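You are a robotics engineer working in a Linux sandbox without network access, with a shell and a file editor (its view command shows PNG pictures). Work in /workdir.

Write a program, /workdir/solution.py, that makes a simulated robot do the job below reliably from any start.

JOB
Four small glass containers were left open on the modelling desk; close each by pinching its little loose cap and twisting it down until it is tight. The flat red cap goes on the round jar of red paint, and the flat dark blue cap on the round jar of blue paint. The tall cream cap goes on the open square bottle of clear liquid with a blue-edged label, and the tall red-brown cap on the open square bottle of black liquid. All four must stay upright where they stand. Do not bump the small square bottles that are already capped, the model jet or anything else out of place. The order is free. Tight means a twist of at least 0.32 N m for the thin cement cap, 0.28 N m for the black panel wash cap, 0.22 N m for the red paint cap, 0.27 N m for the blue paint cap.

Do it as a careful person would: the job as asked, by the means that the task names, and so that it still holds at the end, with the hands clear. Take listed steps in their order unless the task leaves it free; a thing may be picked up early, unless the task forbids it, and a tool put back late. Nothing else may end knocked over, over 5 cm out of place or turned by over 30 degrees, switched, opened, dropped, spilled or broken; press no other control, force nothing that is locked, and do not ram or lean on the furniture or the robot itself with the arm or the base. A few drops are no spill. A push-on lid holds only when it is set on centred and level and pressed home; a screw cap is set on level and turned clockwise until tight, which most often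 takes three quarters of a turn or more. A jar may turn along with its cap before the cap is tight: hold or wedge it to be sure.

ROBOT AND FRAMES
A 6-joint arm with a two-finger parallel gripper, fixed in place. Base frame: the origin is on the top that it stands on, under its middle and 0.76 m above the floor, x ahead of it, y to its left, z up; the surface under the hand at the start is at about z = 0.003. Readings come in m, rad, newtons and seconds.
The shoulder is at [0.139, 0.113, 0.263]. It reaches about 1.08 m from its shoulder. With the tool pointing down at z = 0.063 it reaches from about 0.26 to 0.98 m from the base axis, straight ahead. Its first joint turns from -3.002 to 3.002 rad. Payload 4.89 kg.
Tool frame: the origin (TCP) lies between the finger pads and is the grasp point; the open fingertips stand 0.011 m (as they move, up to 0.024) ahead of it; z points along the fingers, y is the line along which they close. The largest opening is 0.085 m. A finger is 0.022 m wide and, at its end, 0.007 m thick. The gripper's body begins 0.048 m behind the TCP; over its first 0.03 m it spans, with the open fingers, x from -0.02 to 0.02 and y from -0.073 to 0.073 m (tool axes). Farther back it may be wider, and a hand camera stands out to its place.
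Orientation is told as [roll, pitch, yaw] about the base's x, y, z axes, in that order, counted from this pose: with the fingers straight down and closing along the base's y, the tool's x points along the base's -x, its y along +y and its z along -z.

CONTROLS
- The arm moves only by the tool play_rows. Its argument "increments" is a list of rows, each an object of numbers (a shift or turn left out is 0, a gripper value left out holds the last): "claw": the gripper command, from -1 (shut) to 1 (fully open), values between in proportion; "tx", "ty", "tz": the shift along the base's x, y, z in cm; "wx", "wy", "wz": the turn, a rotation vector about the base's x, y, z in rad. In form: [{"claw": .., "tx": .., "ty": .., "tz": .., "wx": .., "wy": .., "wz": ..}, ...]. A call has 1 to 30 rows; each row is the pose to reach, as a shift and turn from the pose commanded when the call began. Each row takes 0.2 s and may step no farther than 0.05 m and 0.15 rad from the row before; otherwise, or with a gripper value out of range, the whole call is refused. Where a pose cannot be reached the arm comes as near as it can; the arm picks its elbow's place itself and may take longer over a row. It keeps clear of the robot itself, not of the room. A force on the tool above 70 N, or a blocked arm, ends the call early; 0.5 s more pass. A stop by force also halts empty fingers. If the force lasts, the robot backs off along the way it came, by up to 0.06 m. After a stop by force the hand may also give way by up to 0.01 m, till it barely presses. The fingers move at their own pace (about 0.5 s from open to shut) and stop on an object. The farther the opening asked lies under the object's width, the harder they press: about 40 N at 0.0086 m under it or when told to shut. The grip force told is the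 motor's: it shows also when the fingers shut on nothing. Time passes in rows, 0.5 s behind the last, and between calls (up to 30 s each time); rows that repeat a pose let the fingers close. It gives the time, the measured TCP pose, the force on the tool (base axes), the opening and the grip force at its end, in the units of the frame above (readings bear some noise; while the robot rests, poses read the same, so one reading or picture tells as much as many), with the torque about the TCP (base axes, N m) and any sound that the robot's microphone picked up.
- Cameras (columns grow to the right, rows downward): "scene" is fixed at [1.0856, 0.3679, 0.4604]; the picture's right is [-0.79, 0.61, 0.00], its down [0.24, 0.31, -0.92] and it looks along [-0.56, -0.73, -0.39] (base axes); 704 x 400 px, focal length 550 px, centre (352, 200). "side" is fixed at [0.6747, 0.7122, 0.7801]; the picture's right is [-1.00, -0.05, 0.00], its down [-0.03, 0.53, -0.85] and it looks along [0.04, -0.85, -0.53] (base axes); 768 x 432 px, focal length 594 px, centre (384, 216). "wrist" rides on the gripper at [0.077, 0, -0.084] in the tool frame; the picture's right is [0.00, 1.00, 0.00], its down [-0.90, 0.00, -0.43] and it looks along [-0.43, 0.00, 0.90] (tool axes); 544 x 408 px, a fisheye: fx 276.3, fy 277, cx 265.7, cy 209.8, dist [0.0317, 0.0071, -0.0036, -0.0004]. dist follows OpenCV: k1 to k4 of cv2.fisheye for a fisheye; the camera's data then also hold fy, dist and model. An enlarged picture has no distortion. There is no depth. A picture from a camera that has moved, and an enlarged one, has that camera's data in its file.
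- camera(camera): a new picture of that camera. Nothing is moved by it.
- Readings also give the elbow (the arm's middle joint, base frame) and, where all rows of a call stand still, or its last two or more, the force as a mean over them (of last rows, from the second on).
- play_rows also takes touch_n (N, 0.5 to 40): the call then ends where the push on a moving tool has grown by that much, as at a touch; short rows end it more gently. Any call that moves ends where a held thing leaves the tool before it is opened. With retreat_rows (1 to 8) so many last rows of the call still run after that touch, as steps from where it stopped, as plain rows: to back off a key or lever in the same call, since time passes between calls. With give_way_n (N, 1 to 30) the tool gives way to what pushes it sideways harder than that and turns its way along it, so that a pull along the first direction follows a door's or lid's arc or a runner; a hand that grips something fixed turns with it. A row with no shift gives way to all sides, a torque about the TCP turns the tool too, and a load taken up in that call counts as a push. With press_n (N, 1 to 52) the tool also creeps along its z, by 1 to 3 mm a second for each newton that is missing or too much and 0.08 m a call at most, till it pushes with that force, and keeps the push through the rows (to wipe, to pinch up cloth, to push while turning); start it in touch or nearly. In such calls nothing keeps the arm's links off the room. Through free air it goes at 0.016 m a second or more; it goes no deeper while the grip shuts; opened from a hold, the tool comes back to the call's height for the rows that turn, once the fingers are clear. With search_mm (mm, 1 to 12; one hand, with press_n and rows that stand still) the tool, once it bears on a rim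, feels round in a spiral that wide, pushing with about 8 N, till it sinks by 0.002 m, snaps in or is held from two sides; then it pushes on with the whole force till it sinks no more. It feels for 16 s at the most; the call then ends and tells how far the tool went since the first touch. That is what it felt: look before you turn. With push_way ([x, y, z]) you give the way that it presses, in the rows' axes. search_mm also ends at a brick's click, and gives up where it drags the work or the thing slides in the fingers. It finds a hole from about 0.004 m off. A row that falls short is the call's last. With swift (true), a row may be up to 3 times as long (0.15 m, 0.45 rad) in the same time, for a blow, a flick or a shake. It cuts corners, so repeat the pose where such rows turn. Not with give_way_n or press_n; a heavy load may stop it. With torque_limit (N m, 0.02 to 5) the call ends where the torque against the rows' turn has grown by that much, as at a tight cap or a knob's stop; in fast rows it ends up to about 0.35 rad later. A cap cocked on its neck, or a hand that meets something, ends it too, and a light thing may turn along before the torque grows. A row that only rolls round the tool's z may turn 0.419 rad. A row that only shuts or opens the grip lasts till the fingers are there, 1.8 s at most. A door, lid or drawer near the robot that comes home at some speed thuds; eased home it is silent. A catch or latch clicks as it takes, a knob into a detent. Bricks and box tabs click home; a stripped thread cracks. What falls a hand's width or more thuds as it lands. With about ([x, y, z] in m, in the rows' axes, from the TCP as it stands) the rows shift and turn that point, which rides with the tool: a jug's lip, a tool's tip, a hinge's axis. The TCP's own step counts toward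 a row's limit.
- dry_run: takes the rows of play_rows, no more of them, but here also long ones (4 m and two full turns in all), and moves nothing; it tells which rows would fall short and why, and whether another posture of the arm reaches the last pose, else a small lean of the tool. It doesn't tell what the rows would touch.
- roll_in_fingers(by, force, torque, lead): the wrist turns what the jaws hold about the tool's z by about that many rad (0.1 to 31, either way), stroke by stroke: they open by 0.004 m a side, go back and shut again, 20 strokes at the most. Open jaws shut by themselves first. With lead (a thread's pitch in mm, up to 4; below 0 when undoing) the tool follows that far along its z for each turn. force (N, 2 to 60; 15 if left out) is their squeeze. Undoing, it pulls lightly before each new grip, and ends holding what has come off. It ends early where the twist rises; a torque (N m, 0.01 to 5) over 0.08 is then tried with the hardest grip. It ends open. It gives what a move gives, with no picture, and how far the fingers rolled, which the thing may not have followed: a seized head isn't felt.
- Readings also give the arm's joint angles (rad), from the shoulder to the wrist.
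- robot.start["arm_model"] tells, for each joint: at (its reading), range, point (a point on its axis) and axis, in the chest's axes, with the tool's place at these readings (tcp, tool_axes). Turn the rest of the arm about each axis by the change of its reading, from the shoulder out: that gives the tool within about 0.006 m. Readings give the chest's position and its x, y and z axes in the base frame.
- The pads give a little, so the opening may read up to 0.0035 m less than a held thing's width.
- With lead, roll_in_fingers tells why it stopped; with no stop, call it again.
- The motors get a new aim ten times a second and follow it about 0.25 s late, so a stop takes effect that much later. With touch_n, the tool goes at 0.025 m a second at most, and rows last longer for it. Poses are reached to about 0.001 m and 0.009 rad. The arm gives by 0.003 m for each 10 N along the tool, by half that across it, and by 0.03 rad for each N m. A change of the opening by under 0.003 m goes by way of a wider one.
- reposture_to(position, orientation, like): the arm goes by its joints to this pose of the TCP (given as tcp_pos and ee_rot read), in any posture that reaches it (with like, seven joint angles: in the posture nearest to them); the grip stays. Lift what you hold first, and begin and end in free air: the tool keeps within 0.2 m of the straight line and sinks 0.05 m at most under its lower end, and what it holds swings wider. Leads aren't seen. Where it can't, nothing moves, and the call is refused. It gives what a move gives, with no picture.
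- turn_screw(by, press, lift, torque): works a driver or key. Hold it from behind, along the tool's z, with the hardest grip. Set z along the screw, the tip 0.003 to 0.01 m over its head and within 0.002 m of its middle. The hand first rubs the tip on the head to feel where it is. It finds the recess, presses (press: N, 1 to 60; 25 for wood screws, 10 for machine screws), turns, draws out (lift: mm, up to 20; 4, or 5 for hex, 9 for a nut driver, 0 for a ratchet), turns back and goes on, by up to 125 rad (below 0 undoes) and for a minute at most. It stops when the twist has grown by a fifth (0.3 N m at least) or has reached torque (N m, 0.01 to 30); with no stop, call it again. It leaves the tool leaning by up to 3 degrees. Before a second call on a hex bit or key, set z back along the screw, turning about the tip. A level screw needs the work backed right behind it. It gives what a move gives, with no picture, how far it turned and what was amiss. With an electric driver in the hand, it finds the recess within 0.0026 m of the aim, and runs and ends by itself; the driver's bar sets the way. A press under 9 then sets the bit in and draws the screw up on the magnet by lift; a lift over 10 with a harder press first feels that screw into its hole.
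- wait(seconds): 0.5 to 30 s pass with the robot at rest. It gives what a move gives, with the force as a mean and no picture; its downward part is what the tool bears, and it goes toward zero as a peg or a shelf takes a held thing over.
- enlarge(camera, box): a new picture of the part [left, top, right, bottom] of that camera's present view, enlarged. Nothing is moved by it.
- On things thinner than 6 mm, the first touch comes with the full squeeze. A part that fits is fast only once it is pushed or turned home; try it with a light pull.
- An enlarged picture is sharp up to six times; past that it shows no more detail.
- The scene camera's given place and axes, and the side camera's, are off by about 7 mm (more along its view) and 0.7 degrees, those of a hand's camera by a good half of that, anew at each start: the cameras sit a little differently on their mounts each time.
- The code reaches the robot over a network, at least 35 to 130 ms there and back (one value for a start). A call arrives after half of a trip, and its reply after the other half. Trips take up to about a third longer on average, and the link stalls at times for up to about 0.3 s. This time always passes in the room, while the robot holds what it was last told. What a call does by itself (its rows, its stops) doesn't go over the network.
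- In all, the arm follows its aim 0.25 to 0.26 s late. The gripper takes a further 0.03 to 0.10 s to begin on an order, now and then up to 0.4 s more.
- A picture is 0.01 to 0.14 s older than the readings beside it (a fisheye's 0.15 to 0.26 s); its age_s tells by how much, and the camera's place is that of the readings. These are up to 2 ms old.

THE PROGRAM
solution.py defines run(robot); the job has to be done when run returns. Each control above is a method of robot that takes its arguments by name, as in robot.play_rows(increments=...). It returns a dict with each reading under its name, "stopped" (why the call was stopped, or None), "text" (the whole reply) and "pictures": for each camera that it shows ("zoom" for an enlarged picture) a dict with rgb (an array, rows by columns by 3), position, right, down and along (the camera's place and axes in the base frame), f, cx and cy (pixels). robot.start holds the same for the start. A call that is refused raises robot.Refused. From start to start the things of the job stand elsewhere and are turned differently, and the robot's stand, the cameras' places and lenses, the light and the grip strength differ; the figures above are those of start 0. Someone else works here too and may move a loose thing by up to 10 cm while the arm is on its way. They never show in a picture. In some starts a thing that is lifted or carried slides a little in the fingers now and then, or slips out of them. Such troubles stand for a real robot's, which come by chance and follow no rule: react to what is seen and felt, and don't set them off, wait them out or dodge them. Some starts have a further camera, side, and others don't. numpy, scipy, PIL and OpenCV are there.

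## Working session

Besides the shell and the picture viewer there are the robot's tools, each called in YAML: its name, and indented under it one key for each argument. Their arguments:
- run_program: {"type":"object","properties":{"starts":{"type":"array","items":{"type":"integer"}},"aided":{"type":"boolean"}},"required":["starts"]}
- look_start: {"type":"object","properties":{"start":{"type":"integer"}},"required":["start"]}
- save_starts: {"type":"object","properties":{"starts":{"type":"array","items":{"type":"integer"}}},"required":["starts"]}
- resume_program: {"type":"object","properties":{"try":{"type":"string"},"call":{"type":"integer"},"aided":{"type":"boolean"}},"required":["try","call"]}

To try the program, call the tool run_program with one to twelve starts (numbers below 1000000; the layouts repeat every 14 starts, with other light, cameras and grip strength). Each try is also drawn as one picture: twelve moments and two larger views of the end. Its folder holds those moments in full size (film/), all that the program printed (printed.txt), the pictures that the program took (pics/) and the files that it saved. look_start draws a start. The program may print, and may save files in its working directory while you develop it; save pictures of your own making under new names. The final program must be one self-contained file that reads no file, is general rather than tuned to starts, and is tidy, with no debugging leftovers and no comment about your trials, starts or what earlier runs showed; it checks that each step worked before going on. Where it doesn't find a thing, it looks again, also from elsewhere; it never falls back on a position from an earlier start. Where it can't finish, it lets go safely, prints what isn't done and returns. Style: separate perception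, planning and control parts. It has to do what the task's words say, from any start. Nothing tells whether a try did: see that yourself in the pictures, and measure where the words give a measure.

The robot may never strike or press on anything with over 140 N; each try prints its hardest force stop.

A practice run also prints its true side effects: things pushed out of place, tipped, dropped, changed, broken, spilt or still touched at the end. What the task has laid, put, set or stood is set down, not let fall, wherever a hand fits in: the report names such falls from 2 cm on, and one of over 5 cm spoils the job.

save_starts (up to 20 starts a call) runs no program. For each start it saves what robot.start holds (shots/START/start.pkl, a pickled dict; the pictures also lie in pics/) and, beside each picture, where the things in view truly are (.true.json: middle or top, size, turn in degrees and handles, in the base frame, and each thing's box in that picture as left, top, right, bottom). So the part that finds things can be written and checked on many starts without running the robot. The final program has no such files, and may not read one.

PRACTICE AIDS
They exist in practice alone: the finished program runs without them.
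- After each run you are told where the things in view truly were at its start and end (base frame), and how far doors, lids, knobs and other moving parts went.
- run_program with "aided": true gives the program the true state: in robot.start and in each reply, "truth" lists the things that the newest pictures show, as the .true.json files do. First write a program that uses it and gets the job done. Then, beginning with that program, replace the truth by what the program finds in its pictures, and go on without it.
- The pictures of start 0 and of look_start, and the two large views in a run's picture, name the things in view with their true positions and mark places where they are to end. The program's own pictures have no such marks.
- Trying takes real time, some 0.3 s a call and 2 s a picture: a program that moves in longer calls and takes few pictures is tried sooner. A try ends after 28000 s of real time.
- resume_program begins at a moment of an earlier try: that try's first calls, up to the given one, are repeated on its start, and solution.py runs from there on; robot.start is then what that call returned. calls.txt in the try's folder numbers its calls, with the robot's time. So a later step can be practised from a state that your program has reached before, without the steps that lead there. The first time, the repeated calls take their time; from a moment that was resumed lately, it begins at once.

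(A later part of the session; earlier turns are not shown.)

```bash
cd /workdir; ls; ls parts dev runs; wc -l parts/*; cat parts/p0* parts/p1*
```

```text
data
dev
parts
pics
runs
shots
solution.py
start0
tmp
dev:
aid.py
e1.py
e10.py
e11.py
e12.py
e13.py
e14.py
e15.py
e16.py
e2.py
e3.py
e4.py
e5.py
e6.py
e7.py
e8.py
e9.py
flexfit.py
handcheck.py
lampfit.py
lampfit2.py
lib0.py
load.py
mont.py
show.sh
t1.py
t10.py
t11.py
t12.py
t2.py
t3.py
t4.py
t5.py
t6.py
t7.py
t8.py
t9.py
v1.py

parts:
p0_head.py
p1_geometry.py
p2_room.py
p3_stereo.py
p4_things.py
p6_planning.py
p7_arm.py

runs:
002_start2
003_start2
004_start2
005_start2
006_start2
007_start2
008_start2
009_start2
010_start2
011_start2
012_start2
013_start10
013_start12
013_start2
013_start8
014_start2
015_start2
016_start5
017_start13
017_start5
018_start0
018_start1
018_start2
018_start3
018_start4
018_start5
018_start6
019_start10
019_start11
019_start12
019_start13
019_start7
019_start8
019_start9
020_start10
020_start13
020_start4
   13 parts/p0_head.py
  261 parts/p1_geometry.py
  132 parts/p2_room.py
  123 parts/p3_stereo.py
   66 parts/p4_things.py
   89 parts/p6_planning.py
  117 parts/p7_arm.py
  801 total
"""Puts the four loose caps on their containers and twists them tight."""

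import itertools
from dataclasses import dataclass

import cv2
import numpy as np
from scipy import ndimage
from scipy.optimize import least_squares
from scipy.spatial import cKDTree
from scipy.spatial.transform import Rotation


# ======================================================================================
# Geometry: rotations, cameras, and the shapes of the arm and the hand
# ======================================================================================

UP = np.array([0.0, 0.0, 1.0])
FINGERS_DOWN = np.diag([-1.0, 1.0, -1.0])
FULL_OPENING = 0.085


def unit(v):
    v = np.asarray(v, float)
    return v / np.maximum(np.linalg.norm(v, axis=-1, keepdims=True), 1e-12)


def wrap(angle):
    return (angle + np.pi) % (2 * np.pi) - np.pi


def dot(a, b):
    return (a * b).sum(-1)


def turn(vector):
    vector = np.asarray(vector, float)
    return Rotation.from_rotvec(vector.reshape(-1, 3)).as_matrix().reshape(vector.shape + (3,))


def turn_between(a, b):
    """The rotation vector that takes the axes a to the axes b."""
    return Rotation.from_matrix(b @ a.T).as_rotvec()


def heading(angle):
    return np.stack([np.cos(angle), np.sin(angle), np.zeros_like(angle)], -1)


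def tool_axes(yaw, pitch=0.0, bank=0.0):
    """Fingers down and the camera looking along yaw, leant within the pads' plane (pitch) and across it (bank)."""
    about_z, about_y, about_x = (turn(np.multiply.outer(angle, axis)) for angle, axis in zip((yaw, pitch, bank), np.eye(3)[::-1]))
    return about_z @ FINGERS_DOWN @ about_x @ about_y


def at_height(point, z):
    return np.array([point[0], point[1], z])


def circle(centre, radius, count, axis=UP):
    """Points of a circle and their outward directions."""
    first = unit(np.cross(axis, UP if abs(axis[2]) < 0.9 else [0.0, -1.0, 0.0]))
    angles = np.linspace(0, 2 * np.pi, count, endpoint=False)
    outward = np.outer(np.cos(angles), first) + np.outer(np.sin(angles), np.cross(axis, first))
    return centre + radius * outward, outward


class View:
    """A picture with the pose and the lens of its camera."""

    def __init__(self, picture, hand=None):
        self.rgb = np.ascontiguousarray(picture["rgb"])
        self.given_position = np.array(picture["position"], float)
        axes = np.array([picture["right"], picture["down"], picture["along"]], float).T
        self.given_axes = Rotation.from_matrix(axes).as_matrix()
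        self.position, self.axes = self.given_position, self.given_axes
        self.focal = np.array([picture["f"], picture.get("fy", picture["f"])], float)
        self.dist = np.array(picture["dist"], float) if picture.get("model") == "fisheye" else None
        self.centre = np.array([picture["cx"], picture["cy"]], float) - 0.5
        self.size = np.array(self.rgb.shape[1::-1])
        self.clear = np.ones(self.rgb.shape[:2], bool) if hand is None else ~self._hidden_by(*hand)

    def _hidden_by(self, position, axes, opening):
        """The pixels that show the hand, what is between its fingers, or the rim of the lens."""
        pixels = self.pixels()
        rays, lens = self.rays(pixels) @ axes, (self.position - position) @ axes
        hidden = np.linalg.norm(pixels - self.centre, axis=-1) > (np.inf if self.dist is None else 1.08 * self.focal[0])
        for _, x, _, y, z in hand_boxes(opening):
            if 0 < x < lens[0]:
                points = lens + rays * (x + 0.002 - lens[0]) / np.minimum(rays[..., :1], -1e-6)
                hidden |= (abs(points[..., 1]) < y + 0.003) & (points[..., 2] < z + 0.004)
        return hidden

    def hide(self, centres, radii):
        """Marks what lies behind these balls as not seen."""
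        clear = self.clear.astype(np.uint8)
        for centre, radius in zip(centres, radii):
            depth = (centre - self.position) @ self.axes[:, 2]
            if depth > radius:
                cv2.circle(clear, self.project(centre).astype(int), int(self.focal[0] * radius / depth) + 6, 0, -1)
        self.clear = clear > 0
        return self

    def pixels(self):
        return np.stack(np.meshgrid(*map(np.arange, self.size)), -1)

    def remount(self, correction):
        """Applies a shift and a turn, in the camera's own axes, to its given pose."""
        self.position = self.given_position + self.given_axes @ correction[:3]
        self.axes = self.given_axes @ turn(correction[3:6])
        return self

    def _bend(self, angle):
        k, square = self.dist, angle * angle
        return 1 + square * (k[0] + square * (k[1] + square * (k[2] + square * k[3])))

    def project(self, points):
        local = (np.asarray(points) - self.position) @ self.axes
        across, depth = local[..., :2], local[..., 2:]
        if self.dist is None:
            plane = across / np.maximum(depth, 1e-4)
        else:
            radius = np.hypot(across[..., :1], across[..., 1:]) + 1e-9
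            angle = np.minimum(np.arctan2(radius, depth), 1.5)
            plane = across / radius * angle * self._bend(angle)
        return plane * self.focal + self.centre

    def local_rays(self, pixels):
        plane = (np.asarray(pixels, float) - self.centre) / self.focal
        if self.dist is None:
            return unit(np.concatenate([plane, np.ones_like(plane[..., :1])], -1))
        radius = np.hypot(plane[..., :1], plane[..., 1:]) + 1e-9
        angle = radius
        for _ in range(6):
            angle = radius / self._bend(angle)
        return np.concatenate([plane / radius * np.sin(angle), np.cos(angle)], -1)

    def rays(self, pixels):
        return self.local_rays(pixels) @ self.axes.T

    def on_level(self, pixels, z):
        rays = self.rays(pixels)
        return self.position + rays * (z - self.position[2]) / np.minimum(rays[..., 2:], -0.02)

    def inside(self, pixels, border=0):
        return ((pixels >= border) & (pixels <= self.size - 1 - border)).all(-1)


def sample(image, pixels):
    """Bilinear values of an image at an array of pixels."""
    pixels = np.asarray(pixels, np.float32)
    flat = pixels.reshape(-1, 2)
    padded = np.resize(flat, (-(-len(flat) // 256), 256, 2))
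    values = cv2.remap(image, padded, None, cv2.INTER_LINEAR, borderMode=cv2.BORDER_REPLICATE)
    return values.reshape((-1,) + image.shape[2:])[:len(flat)].reshape(pixels.shape[:-1] + image.shape[2:])


def knuckle(opening):
    """Tool y and z of the pivot that carries a finger."""
    swing = opening / 2 - 0.0057
    return 0.0132 + swing, np.sqrt(0.0575 ** 2 - swing ** 2) - 0.0775


def tip_ahead(opening):
    """How far the fingertips stand ahead of the TCP."""
    return knuckle(opening)[1] + 0.0445


def hand_boxes(opening):
    """The hand as boxes (x from, x to, |y| from, |y| to, z of the front) that reach back to the wrist."""
    y, z = knuckle(opening)
    pad = opening / 2
    elbow_y = 0.060 + 0.09 * opening
    links = [(y + 0.024 + share * (elbow_y - y - 0.018), z - 0.001 - 0.040 * max(share - 0.25, 0))
             for share in (0.0, 0.25, 0.5, 0.75, 1.0)]
    return np.array([(-0.011, 0.011, pad, pad + 0.0075, z + 0.0445),
                     (-0.011, 0.011, pad, pad + 0.0140, z + 0.0390),
                     (-0.020, 0.020, pad, y + 0.0080, z + 0.0080),
                     (-0.020, 0.020, 0.0, y + 0.0080, -0.048),
                     (-0.020, 0.020, 0.0, 0.045, -0.060),
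                     (-0.038, 0.038, 0.0, 0.038, -0.088),
                     (-0.056, 0.0, 0.0, 0.020, -0.074),
                     (0.060, 0.102, 0.0, 0.018, -0.076)]
                    + [(-0.015, 0.015, pad, outer, front) for outer, front in links])


def hand_clearance(points, position, axes, opening):
    """The least distance from the hand to any of the points (0 if one lies within it)."""
    if not len(points):
        return np.inf
    x, y, z = ((points - position) @ axes).T[:, :, None]
    boxes = hand_boxes(opening).T
    dx = np.maximum(np.maximum(boxes[0] - x, x - boxes[1]), 0)
    dy = np.maximum(np.maximum(boxes[2] - abs(y), abs(y) - boxes[3]), 0)
    dz = np.maximum(z - boxes[4], 0)
    return float(np.sqrt((dx * dx + dy * dy + dz * dz).min()))


HAND_BALLS = np.array([(0, 0, -0.125, 0.040), (0, 0, -0.090, 0.042), (-0.042, 0, -0.098, 0.030),
                       (0.082, 0, -0.097, 0.024), (0.052, 0, -0.115, 0.016), (0, 0, 0.010, 0.022)]
                      + [(0, side * y, z, radius) for side in (-1, 1) for y, z, radius in
                         ((0.052, -0.078, 0.018), (0.040, -0.045, 0.024), (0.018, -0.020, 0.024), (0.020, 0.010, 0.016))])


class Linkage:
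    """Closed-form kinematics of the arm with its elbow up, sized from the arm's own model.

    A posture is (x, y, z of the TCP, lean about x, lean about y, angle of the last joint).
    """

    def __init__(self, start):
        model = start["arm_model"]
        chest, chest_axes = np.array(start["chest position"]), np.array(start["chest axes"]).T
        base, shoulder, _, elbow, wrist1, wrist2, wrist3 = np.array(model["point"]) @ chest_axes.T + chest
        left = chest_axes @ model["axis"][1]
        link = chest_axes @ model["axis"][5]
        wrist3 = wrist2 + link * ((wrist3 - wrist2) @ link)
        self.base = base
        self.offsets = [(point - base) @ left for point in (shoulder, elbow, wrist2)]
        self.upper_arm = np.linalg.norm(np.cross(elbow - shoulder, left))
        self.forearm = np.linalg.norm(wrist1 - elbow)
        self.wrist = np.linalg.norm(wrist3 - wrist2)
        self.hand = np.linalg.norm(chest_axes @ model["tcp"] + chest - wrist3)
        self.roll_limit = min(abs(end) for end in model["range"][6]) - 0.2

    def _joints(self, position, along):
        """Points and axes of the six joints, and the slack left in the arm's reach."""
        wrist3 = position - self.hand * along
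        out = wrist3 - self.base
        aside = np.arcsin(np.minimum(self.offsets[2] / np.hypot(out[..., 0], out[..., 1]), 1.0))
        left = heading(np.arctan2(out[..., 1], out[..., 0]) - aside + np.pi / 2)
        link = unit(np.cross(along, left))
        wrist2 = wrist3 - self.wrist * link
        wrist1 = wrist2 - (self.offsets[2] - self.offsets[1]) * left
        root = self.base + self.offsets[1] * left
        span = np.linalg.norm(wrist1 - root, axis=-1, keepdims=True)
        ahead = (wrist1 - root) / span
        part = (self.upper_arm ** 2 - self.forearm ** 2 + span ** 2) / (2 * span)
        elbow = root + part * ahead + np.sqrt(np.maximum(self.upper_arm ** 2 - part ** 2, 0)) * np.cross(ahead, left)
        slack = np.minimum(self.upper_arm + self.forearm - span, span - 0.12)[..., 0]
        return (self.base, self.base + self.offsets[0] * left, elbow, wrist1, wrist2, wrist3), \
               (UP, left, left, left, link, along), slack

    def _roll(self, position, axes):
        left = self._joints(position, axes[..., 2])[1][1]
        return np.arctan2(dot(np.cross(left, axes[..., 1]), axes[..., 2]), dot(left, axes[..., 1]))

    def posture(self, position, axes):
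        tilt = np.cross(-UP, axes[..., 2])
        lean = unit(tilt) * np.arctan2(np.linalg.norm(tilt, axis=-1), -axes[..., 2, 2])[..., None]
        return np.concatenate([position, lean[..., :2], self._roll(position, axes)[..., None]], -1)

    def pose(self, posture):
        position, axes = posture[..., :3], turn(posture[..., 3:] * [1, 1, 0]) @ FINGERS_DOWN
        return position, axes @ turn((posture[..., 5] - self._roll(position, axes))[..., None] * UP)

    def balls(self, position, axes):
        """Centres and radii of balls that cover the arm and the hand, and the slack left in the reach."""
        (_, shoulder, elbow, wrist1, wrist2, wrist3), (_, left, _, _, link, along), slack = \
            self._joints(position, axes[..., 2])
        outer_elbow = elbow + (self.offsets[0] - self.offsets[1]) * left
        forearm = elbow + 0.09 * unit(wrist1 - elbow)
        tubes = ((shoulder, outer_elbow, 0.059, 0.059, 9), (outer_elbow + 0.015 * left, elbow, 0.060, 0.060, 6),
                 (elbow, forearm, 0.060, 0.042, 4), (forearm, wrist1, 0.041, 0.041, 12),
                 (wrist1 - 0.036 * left, wrist2, 0.041, 0.042, 7), (wrist2 - 0.020 * link, wrist3, 0.043, 0.043, 4),
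                 (wrist3 - 0.020 * along, wrist3 + 0.085 * along, 0.043, 0.043, 4))
        centres = [np.linspace(a, b, count, axis=-2) for a, b, _, _, count in tubes]
        radii = [np.linspace(first, last, count) for _, _, first, last, count in tubes]
        hand = position[..., None, :] + HAND_BALLS[:, :3] @ np.swapaxes(axes, -1, -2)
        return np.concatenate(centres + [hand], -2), np.concatenate(radii + [HAND_BALLS[:, 3]]), slack

    def jacobian(self, position, axes):
        points, joint_axes, _ = self._joints(position, axes[:, 2])
        return np.vstack([np.cross(joint_axes, position - np.array(points)).T, np.transpose(joint_axes)])
```

```bash
cd /workdir; cat parts/p2* parts/p3*
```

```text
# ======================================================================================
# Perception of the room: the desk lamp and the work mat
# ======================================================================================

# The shape of the lamp, about the spot under its shade: two arms of twin rods, and the shade.
LAMP_JOINTS = np.array([(-0.196, -0.332, 0.020), (-0.234, -0.209, 0.497), (-0.046, 0.034, 0.307)])
ROD_RADIUS = 0.0053
ROD_OFFSET = np.array([0.0062, 0.0015, 0.0])
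SHADE_AXIS = np.array([(0.0, 0.052, 0.300), (0.0, -0.050, 0.260)])
SHADE_PROFILE = ((0.0, 0.027), (0.2, 0.029), (0.35, 0.046), (0.5, 0.060), (0.7, 0.074), (0.85, 0.081), (1.0, 0.086))


def shade_surface(per_ring, rings):
    """Points on the lamp's shade and their outward directions, in the lamp's own frame."""
    back, rim = SHADE_AXIS
    axis, shares = unit(rim - back), np.linspace(0, 1, rings)
    radii = np.interp(shares, *np.transpose(SHADE_PROFILE))
    slopes = np.gradient(radii, shares * np.linalg.norm(rim - back))
    parts = []
    for share, radius, slope in [*zip(shares, radii, slopes), (0, radii[0], 2), (1, radii[-1], -0.6), (1, radii[-1], -2.5)]:
        points, outward = circle(back + share * (rim - back), radius, per_ring, axis)
        parts.append((points, unit(outward - slope * axis)))
    return tuple(np.vstack(part) for part in zip(*parts))


def lamp_surface():
    """Points all over the lamp, in its own frame."""
    rods = [circle(centre + side * ROD_OFFSET, ROD_RADIUS, 8, unit(b - a))[0]
            for a, b in zip(LAMP_JOINTS, LAMP_JOINTS[1:]) for centre in np.linspace(a, b, 80) for side in (-1, 1)]
    knobs = [circle(joint + [side, 0, 0], 0.012, 12, np.eye(3)[0])[0] for joint in LAMP_JOINTS for side in (-0.014, 0.014)]
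    return np.vstack(rods + knobs + [shade_surface(90, 21)[0]])


def placed(points, places, shift=1.0):
    """The points at each of the places (x, y, yaw)."""
    x, y, yaw = np.atleast_2d(places).T[:, :, None]
    c, s = np.cos(yaw), np.sin(yaw)
    return np.stack(np.broadcast_arrays(c * points[:, 0] - s * points[:, 1] + shift * x,
                                        s * points[:, 0] + c * points[:, 1] + shift * y, points[:, 2]), -1)


def darkness(view):
    """How black each pixel is, and whether it shows the room."""
    value = view.rgb.max(2).astype(np.float32)
    level = np.log(value + 6) - np.log(np.percentile(value, 90))
    dark = np.dstack([np.clip((-0.6 - level) / 1.0, 0, 1), view.clear]).astype(np.float32)
    dark[[0, -1], :, 1] = dark[:, [0, -1], 1] = 0
    return dark


def lamp_outline(view, places, count):
    """For each place, points on the lamp's outline in this view and the outward directions there."""
    points, outward = (placed(part, places, shift) for part, shift in zip(shade_surface(count, 9), (1.0, 0.0)))
    facing = dot(unit(view.position - points), outward)
    grazing = np.argpartition(abs(facing), count, axis=1)[:, :count, None]
    parts = [(np.take_along_axis(points, grazing, 1), np.take_along_axis(outward, grazing, 1))]
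    for a, b in zip(LAMP_JOINTS, LAMP_JOINTS[1:]):
        centres = placed(np.linspace(a, b, count // 3 + 2)[1:-1], places)
        aside = unit(np.cross(placed(np.array([b - a]), places, 0.0), centres - view.position))
        half = ROD_RADIUS + abs(dot(aside, placed(ROD_OFFSET[None], places, 0.0)))[..., None]
        parts += [(centres + side * half * aside, side * aside) for side in (-1, 1)]
    return (np.concatenate(part, 1) for part in zip(*parts))


def lamp_match(view, dark, places, count, reach, shifts):
    """How well the lamp at each place explains the black shapes in a view that may be off by any of the shifts."""
    points, outward = lamp_outline(view, places, count)
    inner, outer = (view.project(points + step * outward) for step in (-min(reach, ROD_RADIUS), reach))
    scores = []
    for shift in shifts:
        (within, inner_clear), (beyond, outer_clear) = (np.moveaxis(sample(dark, p + shift), -1, 0) for p in (inner, outer))
        evidence = inner_clear * (outer_clear * (within - beyond) + 0.4 * (within - 1.2))
        scores.append(evidence.mean(1) - 0.0004 * shift @ shift)
    return np.max(scores, axis=0)


def best_lamp_place(views, places, stages):
    """Narrows the places down in stages of (outline points, reach, shift step, kept places, step to their neighbours)."""
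    darks = [darkness(view) for view in views]
    neighbours = np.array(list(itertools.product((-1, 0, 1), repeat=3))) * [1, 1, 3]
    for count, reach, shift_step, kept, step in stages:
        shifts = level_grid(np.zeros(3), 12.5, shift_step)[..., :2].reshape(-1, 2)
        shifts = shifts[np.linalg.norm(shifts, axis=1) < 13]
        scores = np.concatenate([sum(lamp_match(view, dark, batch, count, reach, shifts) for view, dark in zip(views, darks))
                                 for batch in np.array_split(places, len(places) // 500 + 1)])
        best = np.argsort(-scores)[:kept]
        places = np.unique((places[best, None] + step * neighbours).reshape(-1, 3).round(5), axis=0)
    return places[0], scores.max()


def find_lamp(views):
    """The rough place (x, y, yaw) of the black desk lamp, and the strength of the match."""
    spots = level_grid(np.array([0.45, 0.0, SHADE_AXIS[:, 2].mean()]), 0.7, 0.02).reshape(-1, 3)
    black, light = np.zeros((2, len(spots)), bool)
    for view in views:
        pixels = view.project(spots)
        dark, clear = sample(cv2.blur(darkness(view), (15, 15)), pixels).T
        black |= view.inside(pixels) & (dark > 0.75)
        light |= view.inside(pixels) & (dark < 0.05) & (clear > 0.99) & (view.dist is None)
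    places = np.array([(x, y, yaw) for x, y, _ in spots[black & ~light] for yaw in np.radians(np.arange(0, 360, 5))])
    if not len(places):
        return None, 0.0
    return best_lamp_place(views, places, ((18, 0.014, 8, 150, 0.009), (24, 0.008, 4, 30, 0.005),
                                           (36, 0.005, 3, 10, 0.003), (48, 0.004, 2, 1, 0.0)))


def mat_mask(view):
    hue, saturation, value = cv2.cvtColor(cv2.GaussianBlur(view.rgb, (0, 0), 1), cv2.COLOR_RGB2HSV).transpose(2, 0, 1)
    return (hue > 98) & (hue < 122) & (saturation > 150) & (value > 50)


def find_mat(views, desk_level):
    """The middle of the blue work mat and the direction of its long side."""
    cell = 0.01
    grid = np.stack(np.meshgrid(np.arange(-0.3, 1.3, cell), np.arange(-1.0, 1.0, cell), [desk_level], indexing="ij"), -1)[:, :, 0]
    blue = np.zeros(grid.shape[:2], bool)
    for view in views:
        pixels = view.project(grid)
        blue |= view.inside(pixels) & (sample(mat_mask(view).astype(np.float32), pixels) > 0.5)
    labels, count = ndimage.label(ndimage.binary_closing(blue, iterations=2))
    if not count:
        return None
    sizes = np.bincount(labels.ravel())[1:]
    if sizes.max() * cell ** 2 < 0.012:
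        return None
    largest = grid[labels == sizes.argmax() + 1].mean(0)
    parts = [k + 1 for k, size in enumerate(sizes)
             if size > 0.15 * sizes.max() and np.linalg.norm(grid[labels == k + 1].mean(0) - largest) < 0.35]
    middle, sides, degrees = cv2.minAreaRect(grid[np.isin(labels, parts)][:, :2].astype(np.float32))
    return at_height(middle, desk_level), np.radians(degrees + (90 if sides[1] > sides[0] else 0))




# ======================================================================================
# Perception of depth: the mount of the hand's camera and the shape of the clutter
# ======================================================================================


def grey(view):
    return cv2.cvtColor(view.rgb, cv2.COLOR_RGB2GRAY)


def ray_gaps(starts_a, rays_a, starts_b, rays_b):
    """By what angle two rays miss each other, and where they come closest."""
    base, normal = starts_b - starts_a, np.cross(rays_a, rays_b)
    square = np.maximum(dot(normal, normal), 1e-9)
    far_a, far_b = dot(np.cross(base, rays_b), normal) / square, dot(np.cross(base, rays_a), normal) / square
    miss = dot(base, normal) / np.sqrt(square) / np.hypot(far_a, far_b)
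    return miss, starts_a + far_a[..., None] * rays_a, np.minimum(far_a, far_b)


def matched_features(views):
    """Pairs of views and of rays, in each camera's own axes, that show the same spot."""
    sift, features = cv2.SIFT_create(900, contrastThreshold=0.02), []
    for view in views:
        clear = cv2.erode(view.clear.astype(np.uint8), np.ones((9, 9)))
        spots, marks = sift.detectAndCompute(cv2.resize(grey(view), None, fx=2, fy=2, interpolation=cv2.INTER_CUBIC),
                                             cv2.resize(clear, None, fx=2, fy=2))
        sharp = [k for k, spot in enumerate(spots) if spot.size < 24]
        pixels = (np.array([spots[k].pt for k in sharp]).reshape(-1, 2) - 0.75) / 2
        features.append((view.local_rays(pixels), marks[sharp] if sharp else None))
    pairs = []
    for a, b in itertools.combinations(range(len(views)), 2):
        (rays_a, marks_a), (rays_b, marks_b) = features[a], features[b]
        if min(len(rays_a), len(rays_b)) < 10 or not 0.04 < np.linalg.norm(views[a].position - views[b].position) < 0.4:
            continue
        found = [(best.queryIdx, best.trainIdx) for best, second in cv2.BFMatcher().knnMatch(marks_a, marks_b, k=2)
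                 if best.distance < 0.72 * second.distance]
        first, other = np.array(found, int).reshape(-1, 2).T
        miss, points, far = ray_gaps(views[a].position, rays_a[first] @ views[a].axes.T,
                                     views[b].position, rays_b[other] @ views[b].axes.T)
        good = (abs(miss) < 0.06) & (far > 0.1) & (points[:, 2] > -0.08) & (points[:, 2] < 0.2)
        pairs += [(a, b, *rays_a[i], *rays_b[j]) for i, j in zip(first[good], other[good])]
    return np.array(pairs).reshape(-1, 8)


def find_mount(views):
    """The correction to the given pose of the hand's camera that makes the rays of matched features meet."""
    pairs = matched_features(views)
    positions = np.array([view.given_position for view in views])
    axes = np.array([view.given_axes for view in views])

    def misses(correction):
        starts, turned = positions + axes @ correction[:3], axes @ turn(correction[3:])
        a, b = pairs[:, :2].T.astype(int)
        return ray_gaps(starts[a], (turned[a] @ pairs[:, 2:5, None])[..., 0],
                        starts[b], (turned[b] @ pairs[:, 5:8, None])[..., 0])[0]

    correction = np.zeros(6)
    for scale in (0.01, 0.003, 0.001):
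        correction = least_squares(lambda guess: np.r_[misses(guess), 0.05 * guess], correction,
                                   loss="cauchy", f_scale=scale).x
    return correction, int((abs(misses(correction)) < 0.002).sum())


class Plumb:
    """The fine detail of a view, as a camera at the same spot would see it that points straight down."""

    WINDOW = (7, 7)

    def __init__(self, view, focal):
        self.position, self.focal = view.position, focal
        rays = view.rays(view.pixels()[::8, ::8][view.clear[::8, ::8]])
        spots = (focal * rays[:, :2] / np.maximum(-rays[:, 2:], 0.01)).clip(-focal, focal)
        self.corner = np.floor(spots.min(0))
        across = np.stack(np.meshgrid(*map(np.arange, self.corner, spots.max(0))), -1) / focal
        rays = np.dstack([across, -np.ones(across.shape[:2])])
        pixels = view.project(view.position + rays)
        seen = view.inside(pixels) & (sample(view.clear.astype(np.float32), pixels) > 0.99)
        self.seen = cv2.erode(seen.astype(np.uint8), np.ones(self.WINDOW), borderValue=0)
        blur = 0.55 * max(view.focal[0] / focal, 1.0)
        image = np.log(sample(cv2.GaussianBlur(grey(view).astype(np.float32), (0, 0), blur), pixels) + 25)
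        detail = image - cv2.GaussianBlur(image, (0, 0), 2.0)
        self.detail = self.seen * detail / np.sqrt(cv2.blur(detail * detail, self.WINDOW) + 0.004 ** 2)
        slopes = [np.int16(1000 * cv2.Sobel(image, -1, *way, scale=1 / 8)) for way in ((1, 0), (0, 1))]
        self.edges = np.nonzero(cv2.Canny(*slopes, 10, 18, L2gradient=True) * self.seen)
        self.rays = rays[self.edges]

    def likeness(self, other, z):
        """At each edge pixel, how well the other view agrees if it lies at height z, and whether that view sees it."""
        scale = (self.position[2] - z) / (other.position[2] - z)
        shift = self.focal * (self.position - other.position)[:2] / (other.position[2] - z) + scale * self.corner - other.corner
        seen = other.seen[tuple((scale * self.edges[k] + shift[1 - k]).astype(int).clip(0, other.seen.shape[k] - 1) for k in (0, 1))]
        detail = cv2.warpAffine(other.detail, np.c_[scale * np.eye(2), shift], self.detail.shape[::-1],
                                flags=cv2.WARP_INVERSE_MAP | cv2.INTER_LINEAR)
        return cv2.blur(detail * self.detail, self.WINDOW)[self.edges].clip(0, 1) * seen, seen

    def edge_points(self, others, highest):
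        """Where the edges lie in space, as far as the other views agree on it beyond doubt."""
        base = np.median([np.linalg.norm(other.position - self.position) for other in others])
        nearness = np.arange(1 / (self.position[2] + 0.015), 1 / (self.position[2] - highest), 1 / (self.focal * base))
        scores = np.zeros((len(nearness), len(self.rays)), np.float32)
        for level, z in enumerate(self.position[2] - 1 / nearness):
            alike, seen = np.sum([self.likeness(other, z) for other in others], axis=0)
            scores[level] = alike / np.maximum(seen + 0.3, 2.3)
        best, each = scores.argmax(0).clip(1, len(nearness) - 2), np.arange(len(self.rays))
        below, peak, above = (scores[best + k, each] for k in (-1, 0, 1))
        rival = np.where(abs(np.arange(len(nearness))[:, None] - best) > 4, scores, 0).max(0)
        sure = (peak > 0.4) & (peak > rival + 0.05) & (peak > np.maximum(below, above))
        level = best[sure] + 0.5 * (above - below)[sure] / (2 * peak - above - below)[sure]
        return self.position + self.rays[sure] / np.interp(level, np.arange(len(nearness)), nearness)[:, None]


def edge_cloud(views, focal, highest, tolerance, witnesses):
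    """Points on the edges of things, kept if so many further views find them as well."""
    plumbs = [Plumb(view, focal) for view in views]
    clouds = []
    for plumb in plumbs:
        others = sorted(plumbs, key=lambda other: np.linalg.norm(other.position - plumb.position))[1:6]
        clouds.append(plumb.edge_points(others, highest))
    points = np.vstack(clouds)
    votes = sum(np.isfinite(cKDTree(cloud * [1, 1, 0.5]).query(points * [1, 1, 0.5], distance_upper_bound=tolerance)[0])
                for cloud in clouds)
    return points[votes > witnesses]
```

```bash
cd /workdir; cat parts/p4* parts/p6* parts/p7*
```

```text
# ======================================================================================
# Perception of the things of the job: round outlines at known heights, told apart by colour
# ======================================================================================


@dataclass(frozen=True)
class Kind:
    """What a thing looks like from above. Heights count from what it stands on."""
    name: str
    radius: float
    height: float
    rings: tuple
    middle_tint: tuple
    rim_tint: tuple


def level_grid(middle, half, cell):
    steps = np.arange(-int(half / cell), int(half / cell) + 1) * cell
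    return middle + np.stack(np.meshgrid(steps, steps, [0.0]), -1)[:, :, 0]


def seen_from_above(view, points):
    """The pixels of the points, and whether the view shows them steeply from above."""
    pixels, toward = view.project(points), view.position - points
    steep = toward[..., 2] ** 2 > 0.5 * dot(toward, toward)
    return pixels, view.inside(pixels, 2) & steep & (sample(view.clear.astype(np.float32), pixels) > 0.99)


def edge_field(view, grid):
    """The view's edges on a level grid as two maps of their doubled direction, and a map of where it sees the grid."""
    pixels, seen = seen_from_above(view, grid)
    image = np.log(sample(cv2.GaussianBlur(view.rgb.astype(np.float32), (0, 0), 0.6), pixels) + 20)
    dx, dy = cv2.Sobel(image, -1, 1, 0, scale=1 / 8), cv2.Sobel(image, -1, 0, 1, scale=1 / 8)
    strength = np.sqrt((dx * dx + dy * dy).sum(-1))
    weight = seen / (strength * (strength + 0.03) + 1e-9)
    return np.dstack([(dx * dx - dy * dy).sum(-1) * weight, (2 * dx * dy).sum(-1) * weight, seen]).astype(np.float32)


def ring_match(field, radius):
    """At each cell, how well the edges follow a ring of this radius (in cells) around it."""
    x, y = np.meshgrid(*[np.arange(-int(radius) - 3, int(radius) + 4)] * 2)
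    ring = np.exp(-0.5 * ((np.hypot(x, y) - radius) / 0.8) ** 2)
    ring, angle = ring / ring.sum(), 2 * np.arctan2(y, x)
    cosine, sine, seen = (cv2.filter2D(field[..., k], -1, ring * part, borderType=cv2.BORDER_CONSTANT)
                          for k, part in enumerate((np.cos(angle), np.sin(angle), 1.0)))
    return (cosine + sine) / np.hypot(seen, 0.7)


def white_of(views):
    """The colour that the white paper has in this light."""
    colours = np.vstack([view.rgb[view.clear][::7] for view in views]).astype(float)
    colours = colours[(colours.max(1) < 245) & (colours.min(1) > 0.6 * colours.max(1))]
    return np.median(colours[colours.sum(1) > np.percentile(colours.sum(1), 65)], axis=0)


def tint(views, white, points):
    """Redness, blueness and lightness, against white, of what the views show at the points."""
    tints = []
    for view in views:
        pixels, seen = seen_from_above(view, points)
        if seen.mean() > 0.6:
            red, green, blue = np.log((np.median(sample(view.rgb, pixels[seen]), axis=0) + 8) / (white + 8))
            tints.append((red - green, blue - green, green))
    return np.median(tints, axis=0) if tints else np.full(3, np.inf)


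# ======================================================================================
# Planning: clearance, routes and the poses to look and to work from
# ======================================================================================

WIDE_BERTH = 0.035
GAZE = unit([-0.18, 0.0, 1.0])
POSTURE_SCALE = np.array([1, 1, 1, 0.26, 0.26, 0.08])


class Obstacles:
    """What the arm has to keep clear of: the lamp, the wall and the things on the desk."""

    def __init__(self, linkage, lamp, wall):
        self.linkage = linkage
        self.lamp = cKDTree(placed(lamp_surface(), lamp)[0])
        self.wall = wall
        self.clutter = None
        self.ceiling_of_clutter = 0.16

    def of_arm(self, position, axes):
        """The room that the arm and the hand have from the lamp, the wall and the end of the reach."""
        centres, radii, slack = self.linkage.balls(position, axes)
        to_lamp = np.minimum(self.lamp.query(centres, distance_upper_bound=0.13)[0], 0.13)
        to_wall = centres @ self.wall[:3] + self.wall[3]
        return np.minimum((np.minimum(to_lamp, to_wall) - radii).min(-1), 2 * slack)

    def of_posture(self, postures):
        position, axes = self.linkage.pose(postures)
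        hand = position[..., None, :] + HAND_BALLS[:, :3] @ np.swapaxes(axes, -1, -2)
        if self.clutter is None:
            to_clutter = hand[..., 2] - self.ceiling_of_clutter
        else:
            to_clutter = np.minimum(self.clutter.query(hand, distance_upper_bound=0.1)[0], hand[..., 2])
        return np.minimum(self.of_arm(position, axes), (to_clutter - HAND_BALLS[:, 3]).min(-1))


def along_route(corners, count):
    """So many postures on each leg between the corners, and the length of each step."""
    legs = np.diff(corners, axis=-2)
    postures = corners[..., :-1, None, :] + np.linspace(0, 1, count + 1)[1:, None] * legs[..., None, :]
    lengths = np.linalg.norm(legs * POSTURE_SCALE, axis=-1) / count
    return postures.reshape(corners.shape[:-2] + (-1, 6)), np.repeat(lengths, count, axis=-1)


def plan_route(obstacles, start, goal):
    """Corners of a short route that gives everything a wide berth, or None if there is no free one."""
    ends = obstacles.of_posture(np.array([start, goal]))

    def tightest(corners):
        return obstacles.of_posture(along_route(corners, 60)[0]).min()

    def costs(routes):
        postures, lengths = along_route(routes, 14)
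        lack = np.maximum(WIDE_BERTH - obstacles.of_posture(postures), 0) / WIDE_BERTH
        return (lengths * (1 + 40 * lack ** 2 + 200 * lack ** 6)).sum(-1)

    route = np.array([start, goal])
    if tightest(route) >= min(WIDE_BERTH, ends.min()) - 0.002:
        return route
    chance = np.random.default_rng(0)
    spread = np.array([0.12, 0.12, 0.06, 0.15, 0.15, 0.6]) * [[0], [0.6], [1], [0.6], [0]]
    routes = start + np.array([0, 0.1, 0.5, 0.9, 1])[None, :, None] * (goal - start)
    for effort in range(3):
        for scale in np.geomspace(1.0, 0.08, 10 + 6 * effort):
            parents = routes[chance.integers(len(routes), size=70 * (effort + 1))]
            changed = chance.random(parents.shape) < max(scale, 0.4)
            routes = np.concatenate([routes, parents + scale * spread * changed * chance.normal(size=parents.shape)])
            routes[:, 1:-1, 5] = routes[:, 1:-1, 5].clip(-obstacles.linkage.roll_limit, obstacles.linkage.roll_limit)
            routes = routes[np.argsort(costs(routes))[:6]]
        if tightest(routes[0]) >= min(WIDE_BERTH / 2, ends.min()) - 0.003:
            break
    return routes[0] if tightest(routes[0]) >= min(0.004, ends.min() - 0.004) else None


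def plan_view(obstacles, lens, target, distance, yaw, pitch, berth):
    """The free posture that shows the target to the hand's camera most nearly as asked, or None."""
    leans = np.arange(-0.48, 0.5, 0.12)
    changes = np.array(list(itertools.product(np.radians(np.arange(-180, 180, 15)), leans, leans, (0, 0.03, 0.06, 0.1))))
    changes = changes[np.argsort(abs(changes) @ [1, 3, 3.1, 15], kind="stable")]
    for batch in np.array_split(changes, 40):
        axes = tool_axes(yaw + batch[:, 0], pitch + batch[:, 1], batch[:, 2])
        ahead = lens + (distance + batch[:, 3:]) * GAZE
        postures = obstacles.linkage.posture(target - (axes @ ahead[..., None])[..., 0], axes)
        free = (abs(postures[:, 5]) < obstacles.linkage.roll_limit) & (obstacles.of_posture(postures) >= berth)
        if free.any():
            return postures[free][0]
    return None


# ======================================================================================
# Control: the arm, the fingers and the hand's camera
# ======================================================================================

JOINT_GIVE = np.array([0.27, 0.27, 0.27, 0.53, 0.53, 0.53]) * 1e-3
TOOL_GIVE = 0.32e-3


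class Arm:
    """Drives the robot in absolute poses and keeps its latest readings."""

    def __init__(self, robot):
        self.robot = robot
        self.linkage = Linkage(robot.start)
        self.opening = FULL_OPENING
        self._read(robot.start)

    def _read(self, reply):
        self.position = np.array(reply["tcp_pos"], float)
        self.axes = Rotation.from_euler("xyz", reply["ee_rot"]).as_matrix() @ FINGERS_DOWN
        self.force = np.array(reply["force"], float)
        self.width = reply["width"]
        self.roll = reply["joint angles"][-1]
        return reply.get("stopped")

    def _play(self, steps, rest=1, **options):
        """Plays rows of (shift, turn), the last one repeated, and tells why they stopped, if they did."""
        claw = float(np.clip(2 * self.opening / FULL_OPENING - 1, -1, 1))
        rows = [dict(zip(("tx", "ty", "tz", "wx", "wy", "wz"), map(float, np.r_[100 * step[:3], step[3:]])), claw=claw)
                for step in list(steps) + [steps[-1]] * rest]
        return self._read(self.robot.play_rows(increments=rows, **options))

    def _ramp(self, step, count, **options):
        return self._play(np.linspace(0, 1, count + 1)[1:, None] * step, **options)

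    def _error(self, position, axes):
        return np.r_[position - self.position, turn_between(self.axes, axes)]

    def follow(self, positions, axes, pace, **options):
        """Goes through closely spaced poses, by no more than pace in a row."""
        while len(positions):
            steps = np.c_[positions - self.position, Rotation.from_matrix(axes @ self.axes.T).as_rotvec()]
            rows = [np.zeros(6)]
            for done, step in enumerate(steps, 1):
                following = steps[done] - rows[-1] if done < len(steps) else np.full(6, np.inf)
                if np.linalg.norm(following[:3]) > pace or np.linalg.norm(following[3:]) > 0.14:
                    rows.append(step)
                    if len(rows) > 26 or np.linalg.norm(step[3:]) > 2.6:
                        break
            stopped = self._play(rows[1:], **options)
            if stopped:
                return stopped
            positions, axes = positions[done:], axes[done:]
        return None

    def move(self, position, axes=None, pace=0.03, **options):
        """Goes straight to a pose."""
        steps = np.linspace(0, 1, 151)[1:, None] * self._error(position, self.axes if axes is None else axes)
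        return self.follow(self.position + steps[:, :3], turn(steps[:, 3:]) @ self.axes, pace, **options)

    def posture(self):
        return self.linkage.posture(self.position, self.axes)

    def travel(self, route, pace=0.04):
        """Goes along the corners of a route."""
        return self.follow(*self.linkage.pose(along_route(route, 300)[0]), pace)

    def look(self):
        return View(self.robot.camera(camera="wrist")["pictures"]["wrist"], (self.position, self.axes, self.opening))

    def settle(self, position, axes):
        """Takes out what is left of the error in the pose."""
        for _ in range(4):
            error = self._error(position, axes)
            if np.linalg.norm(error[:2]) < 0.0004 and abs(error[2]) < 0.001 and np.linalg.norm(error[3:]) < 0.007:
                break
            self.move(self.position + 0.8 * error[:3], turn(0.8 * error[3:]) @ self.axes)

    def set_opening(self, opening):
        self.opening = opening
        self._play([np.zeros(6)])

    def roll_to(self, roll):
        """Turns the free hand about its own axis."""
        angle = roll - self.roll
        return self._ramp(np.r_[0, 0, 0, angle * self.axes[:, 2]], int(abs(angle) / 0.35) + 1)

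    def _flex(self):
        """How far the tool gives for each newton that pushes it up."""
        jacobian = self.linkage.jacobian(self.position, self.axes)
        return jacobian @ (JOINT_GIVE * jacobian[2]) + np.r_[TOOL_GIVE * UP, 0, 0, 0]

    def press(self, force):
        """Bears straight down with this force, leaning against the arm's flex so that nothing is dragged."""
        for _ in range(6):
            missing = force - self.force[2]
            if abs(missing) < 1.5 and np.linalg.norm(self.force[:2]) < 2.5:
                break
            step = -self._flex() * (missing * 0.85 if missing > 10 else missing)
            step[:2] += 0.18e-3 * self.force[:2]
            if self._ramp(step, int(abs(missing) / 8) + 1, rest=3):
                break
        return self.force[2]

    def relieve(self):
        """Takes the load off whatever the tool bears on."""
        for _ in range(3):
            if self.force[2] < 3:
                break
            self._ramp(self._flex() * self.force[2], int(self.force[2] / 12) + 1, rest=2)

    def twist(self, angle, pace, sink, torque):
        """Turns clockwise while sinking; tells whether the torque grew by as much before the turn was done."""
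        stopped = self._ramp(np.r_[-sink * UP, -angle * UP], min(int(angle / pace) + 1, 28), rest=2, torque_limit=torque)
        return stopped
```

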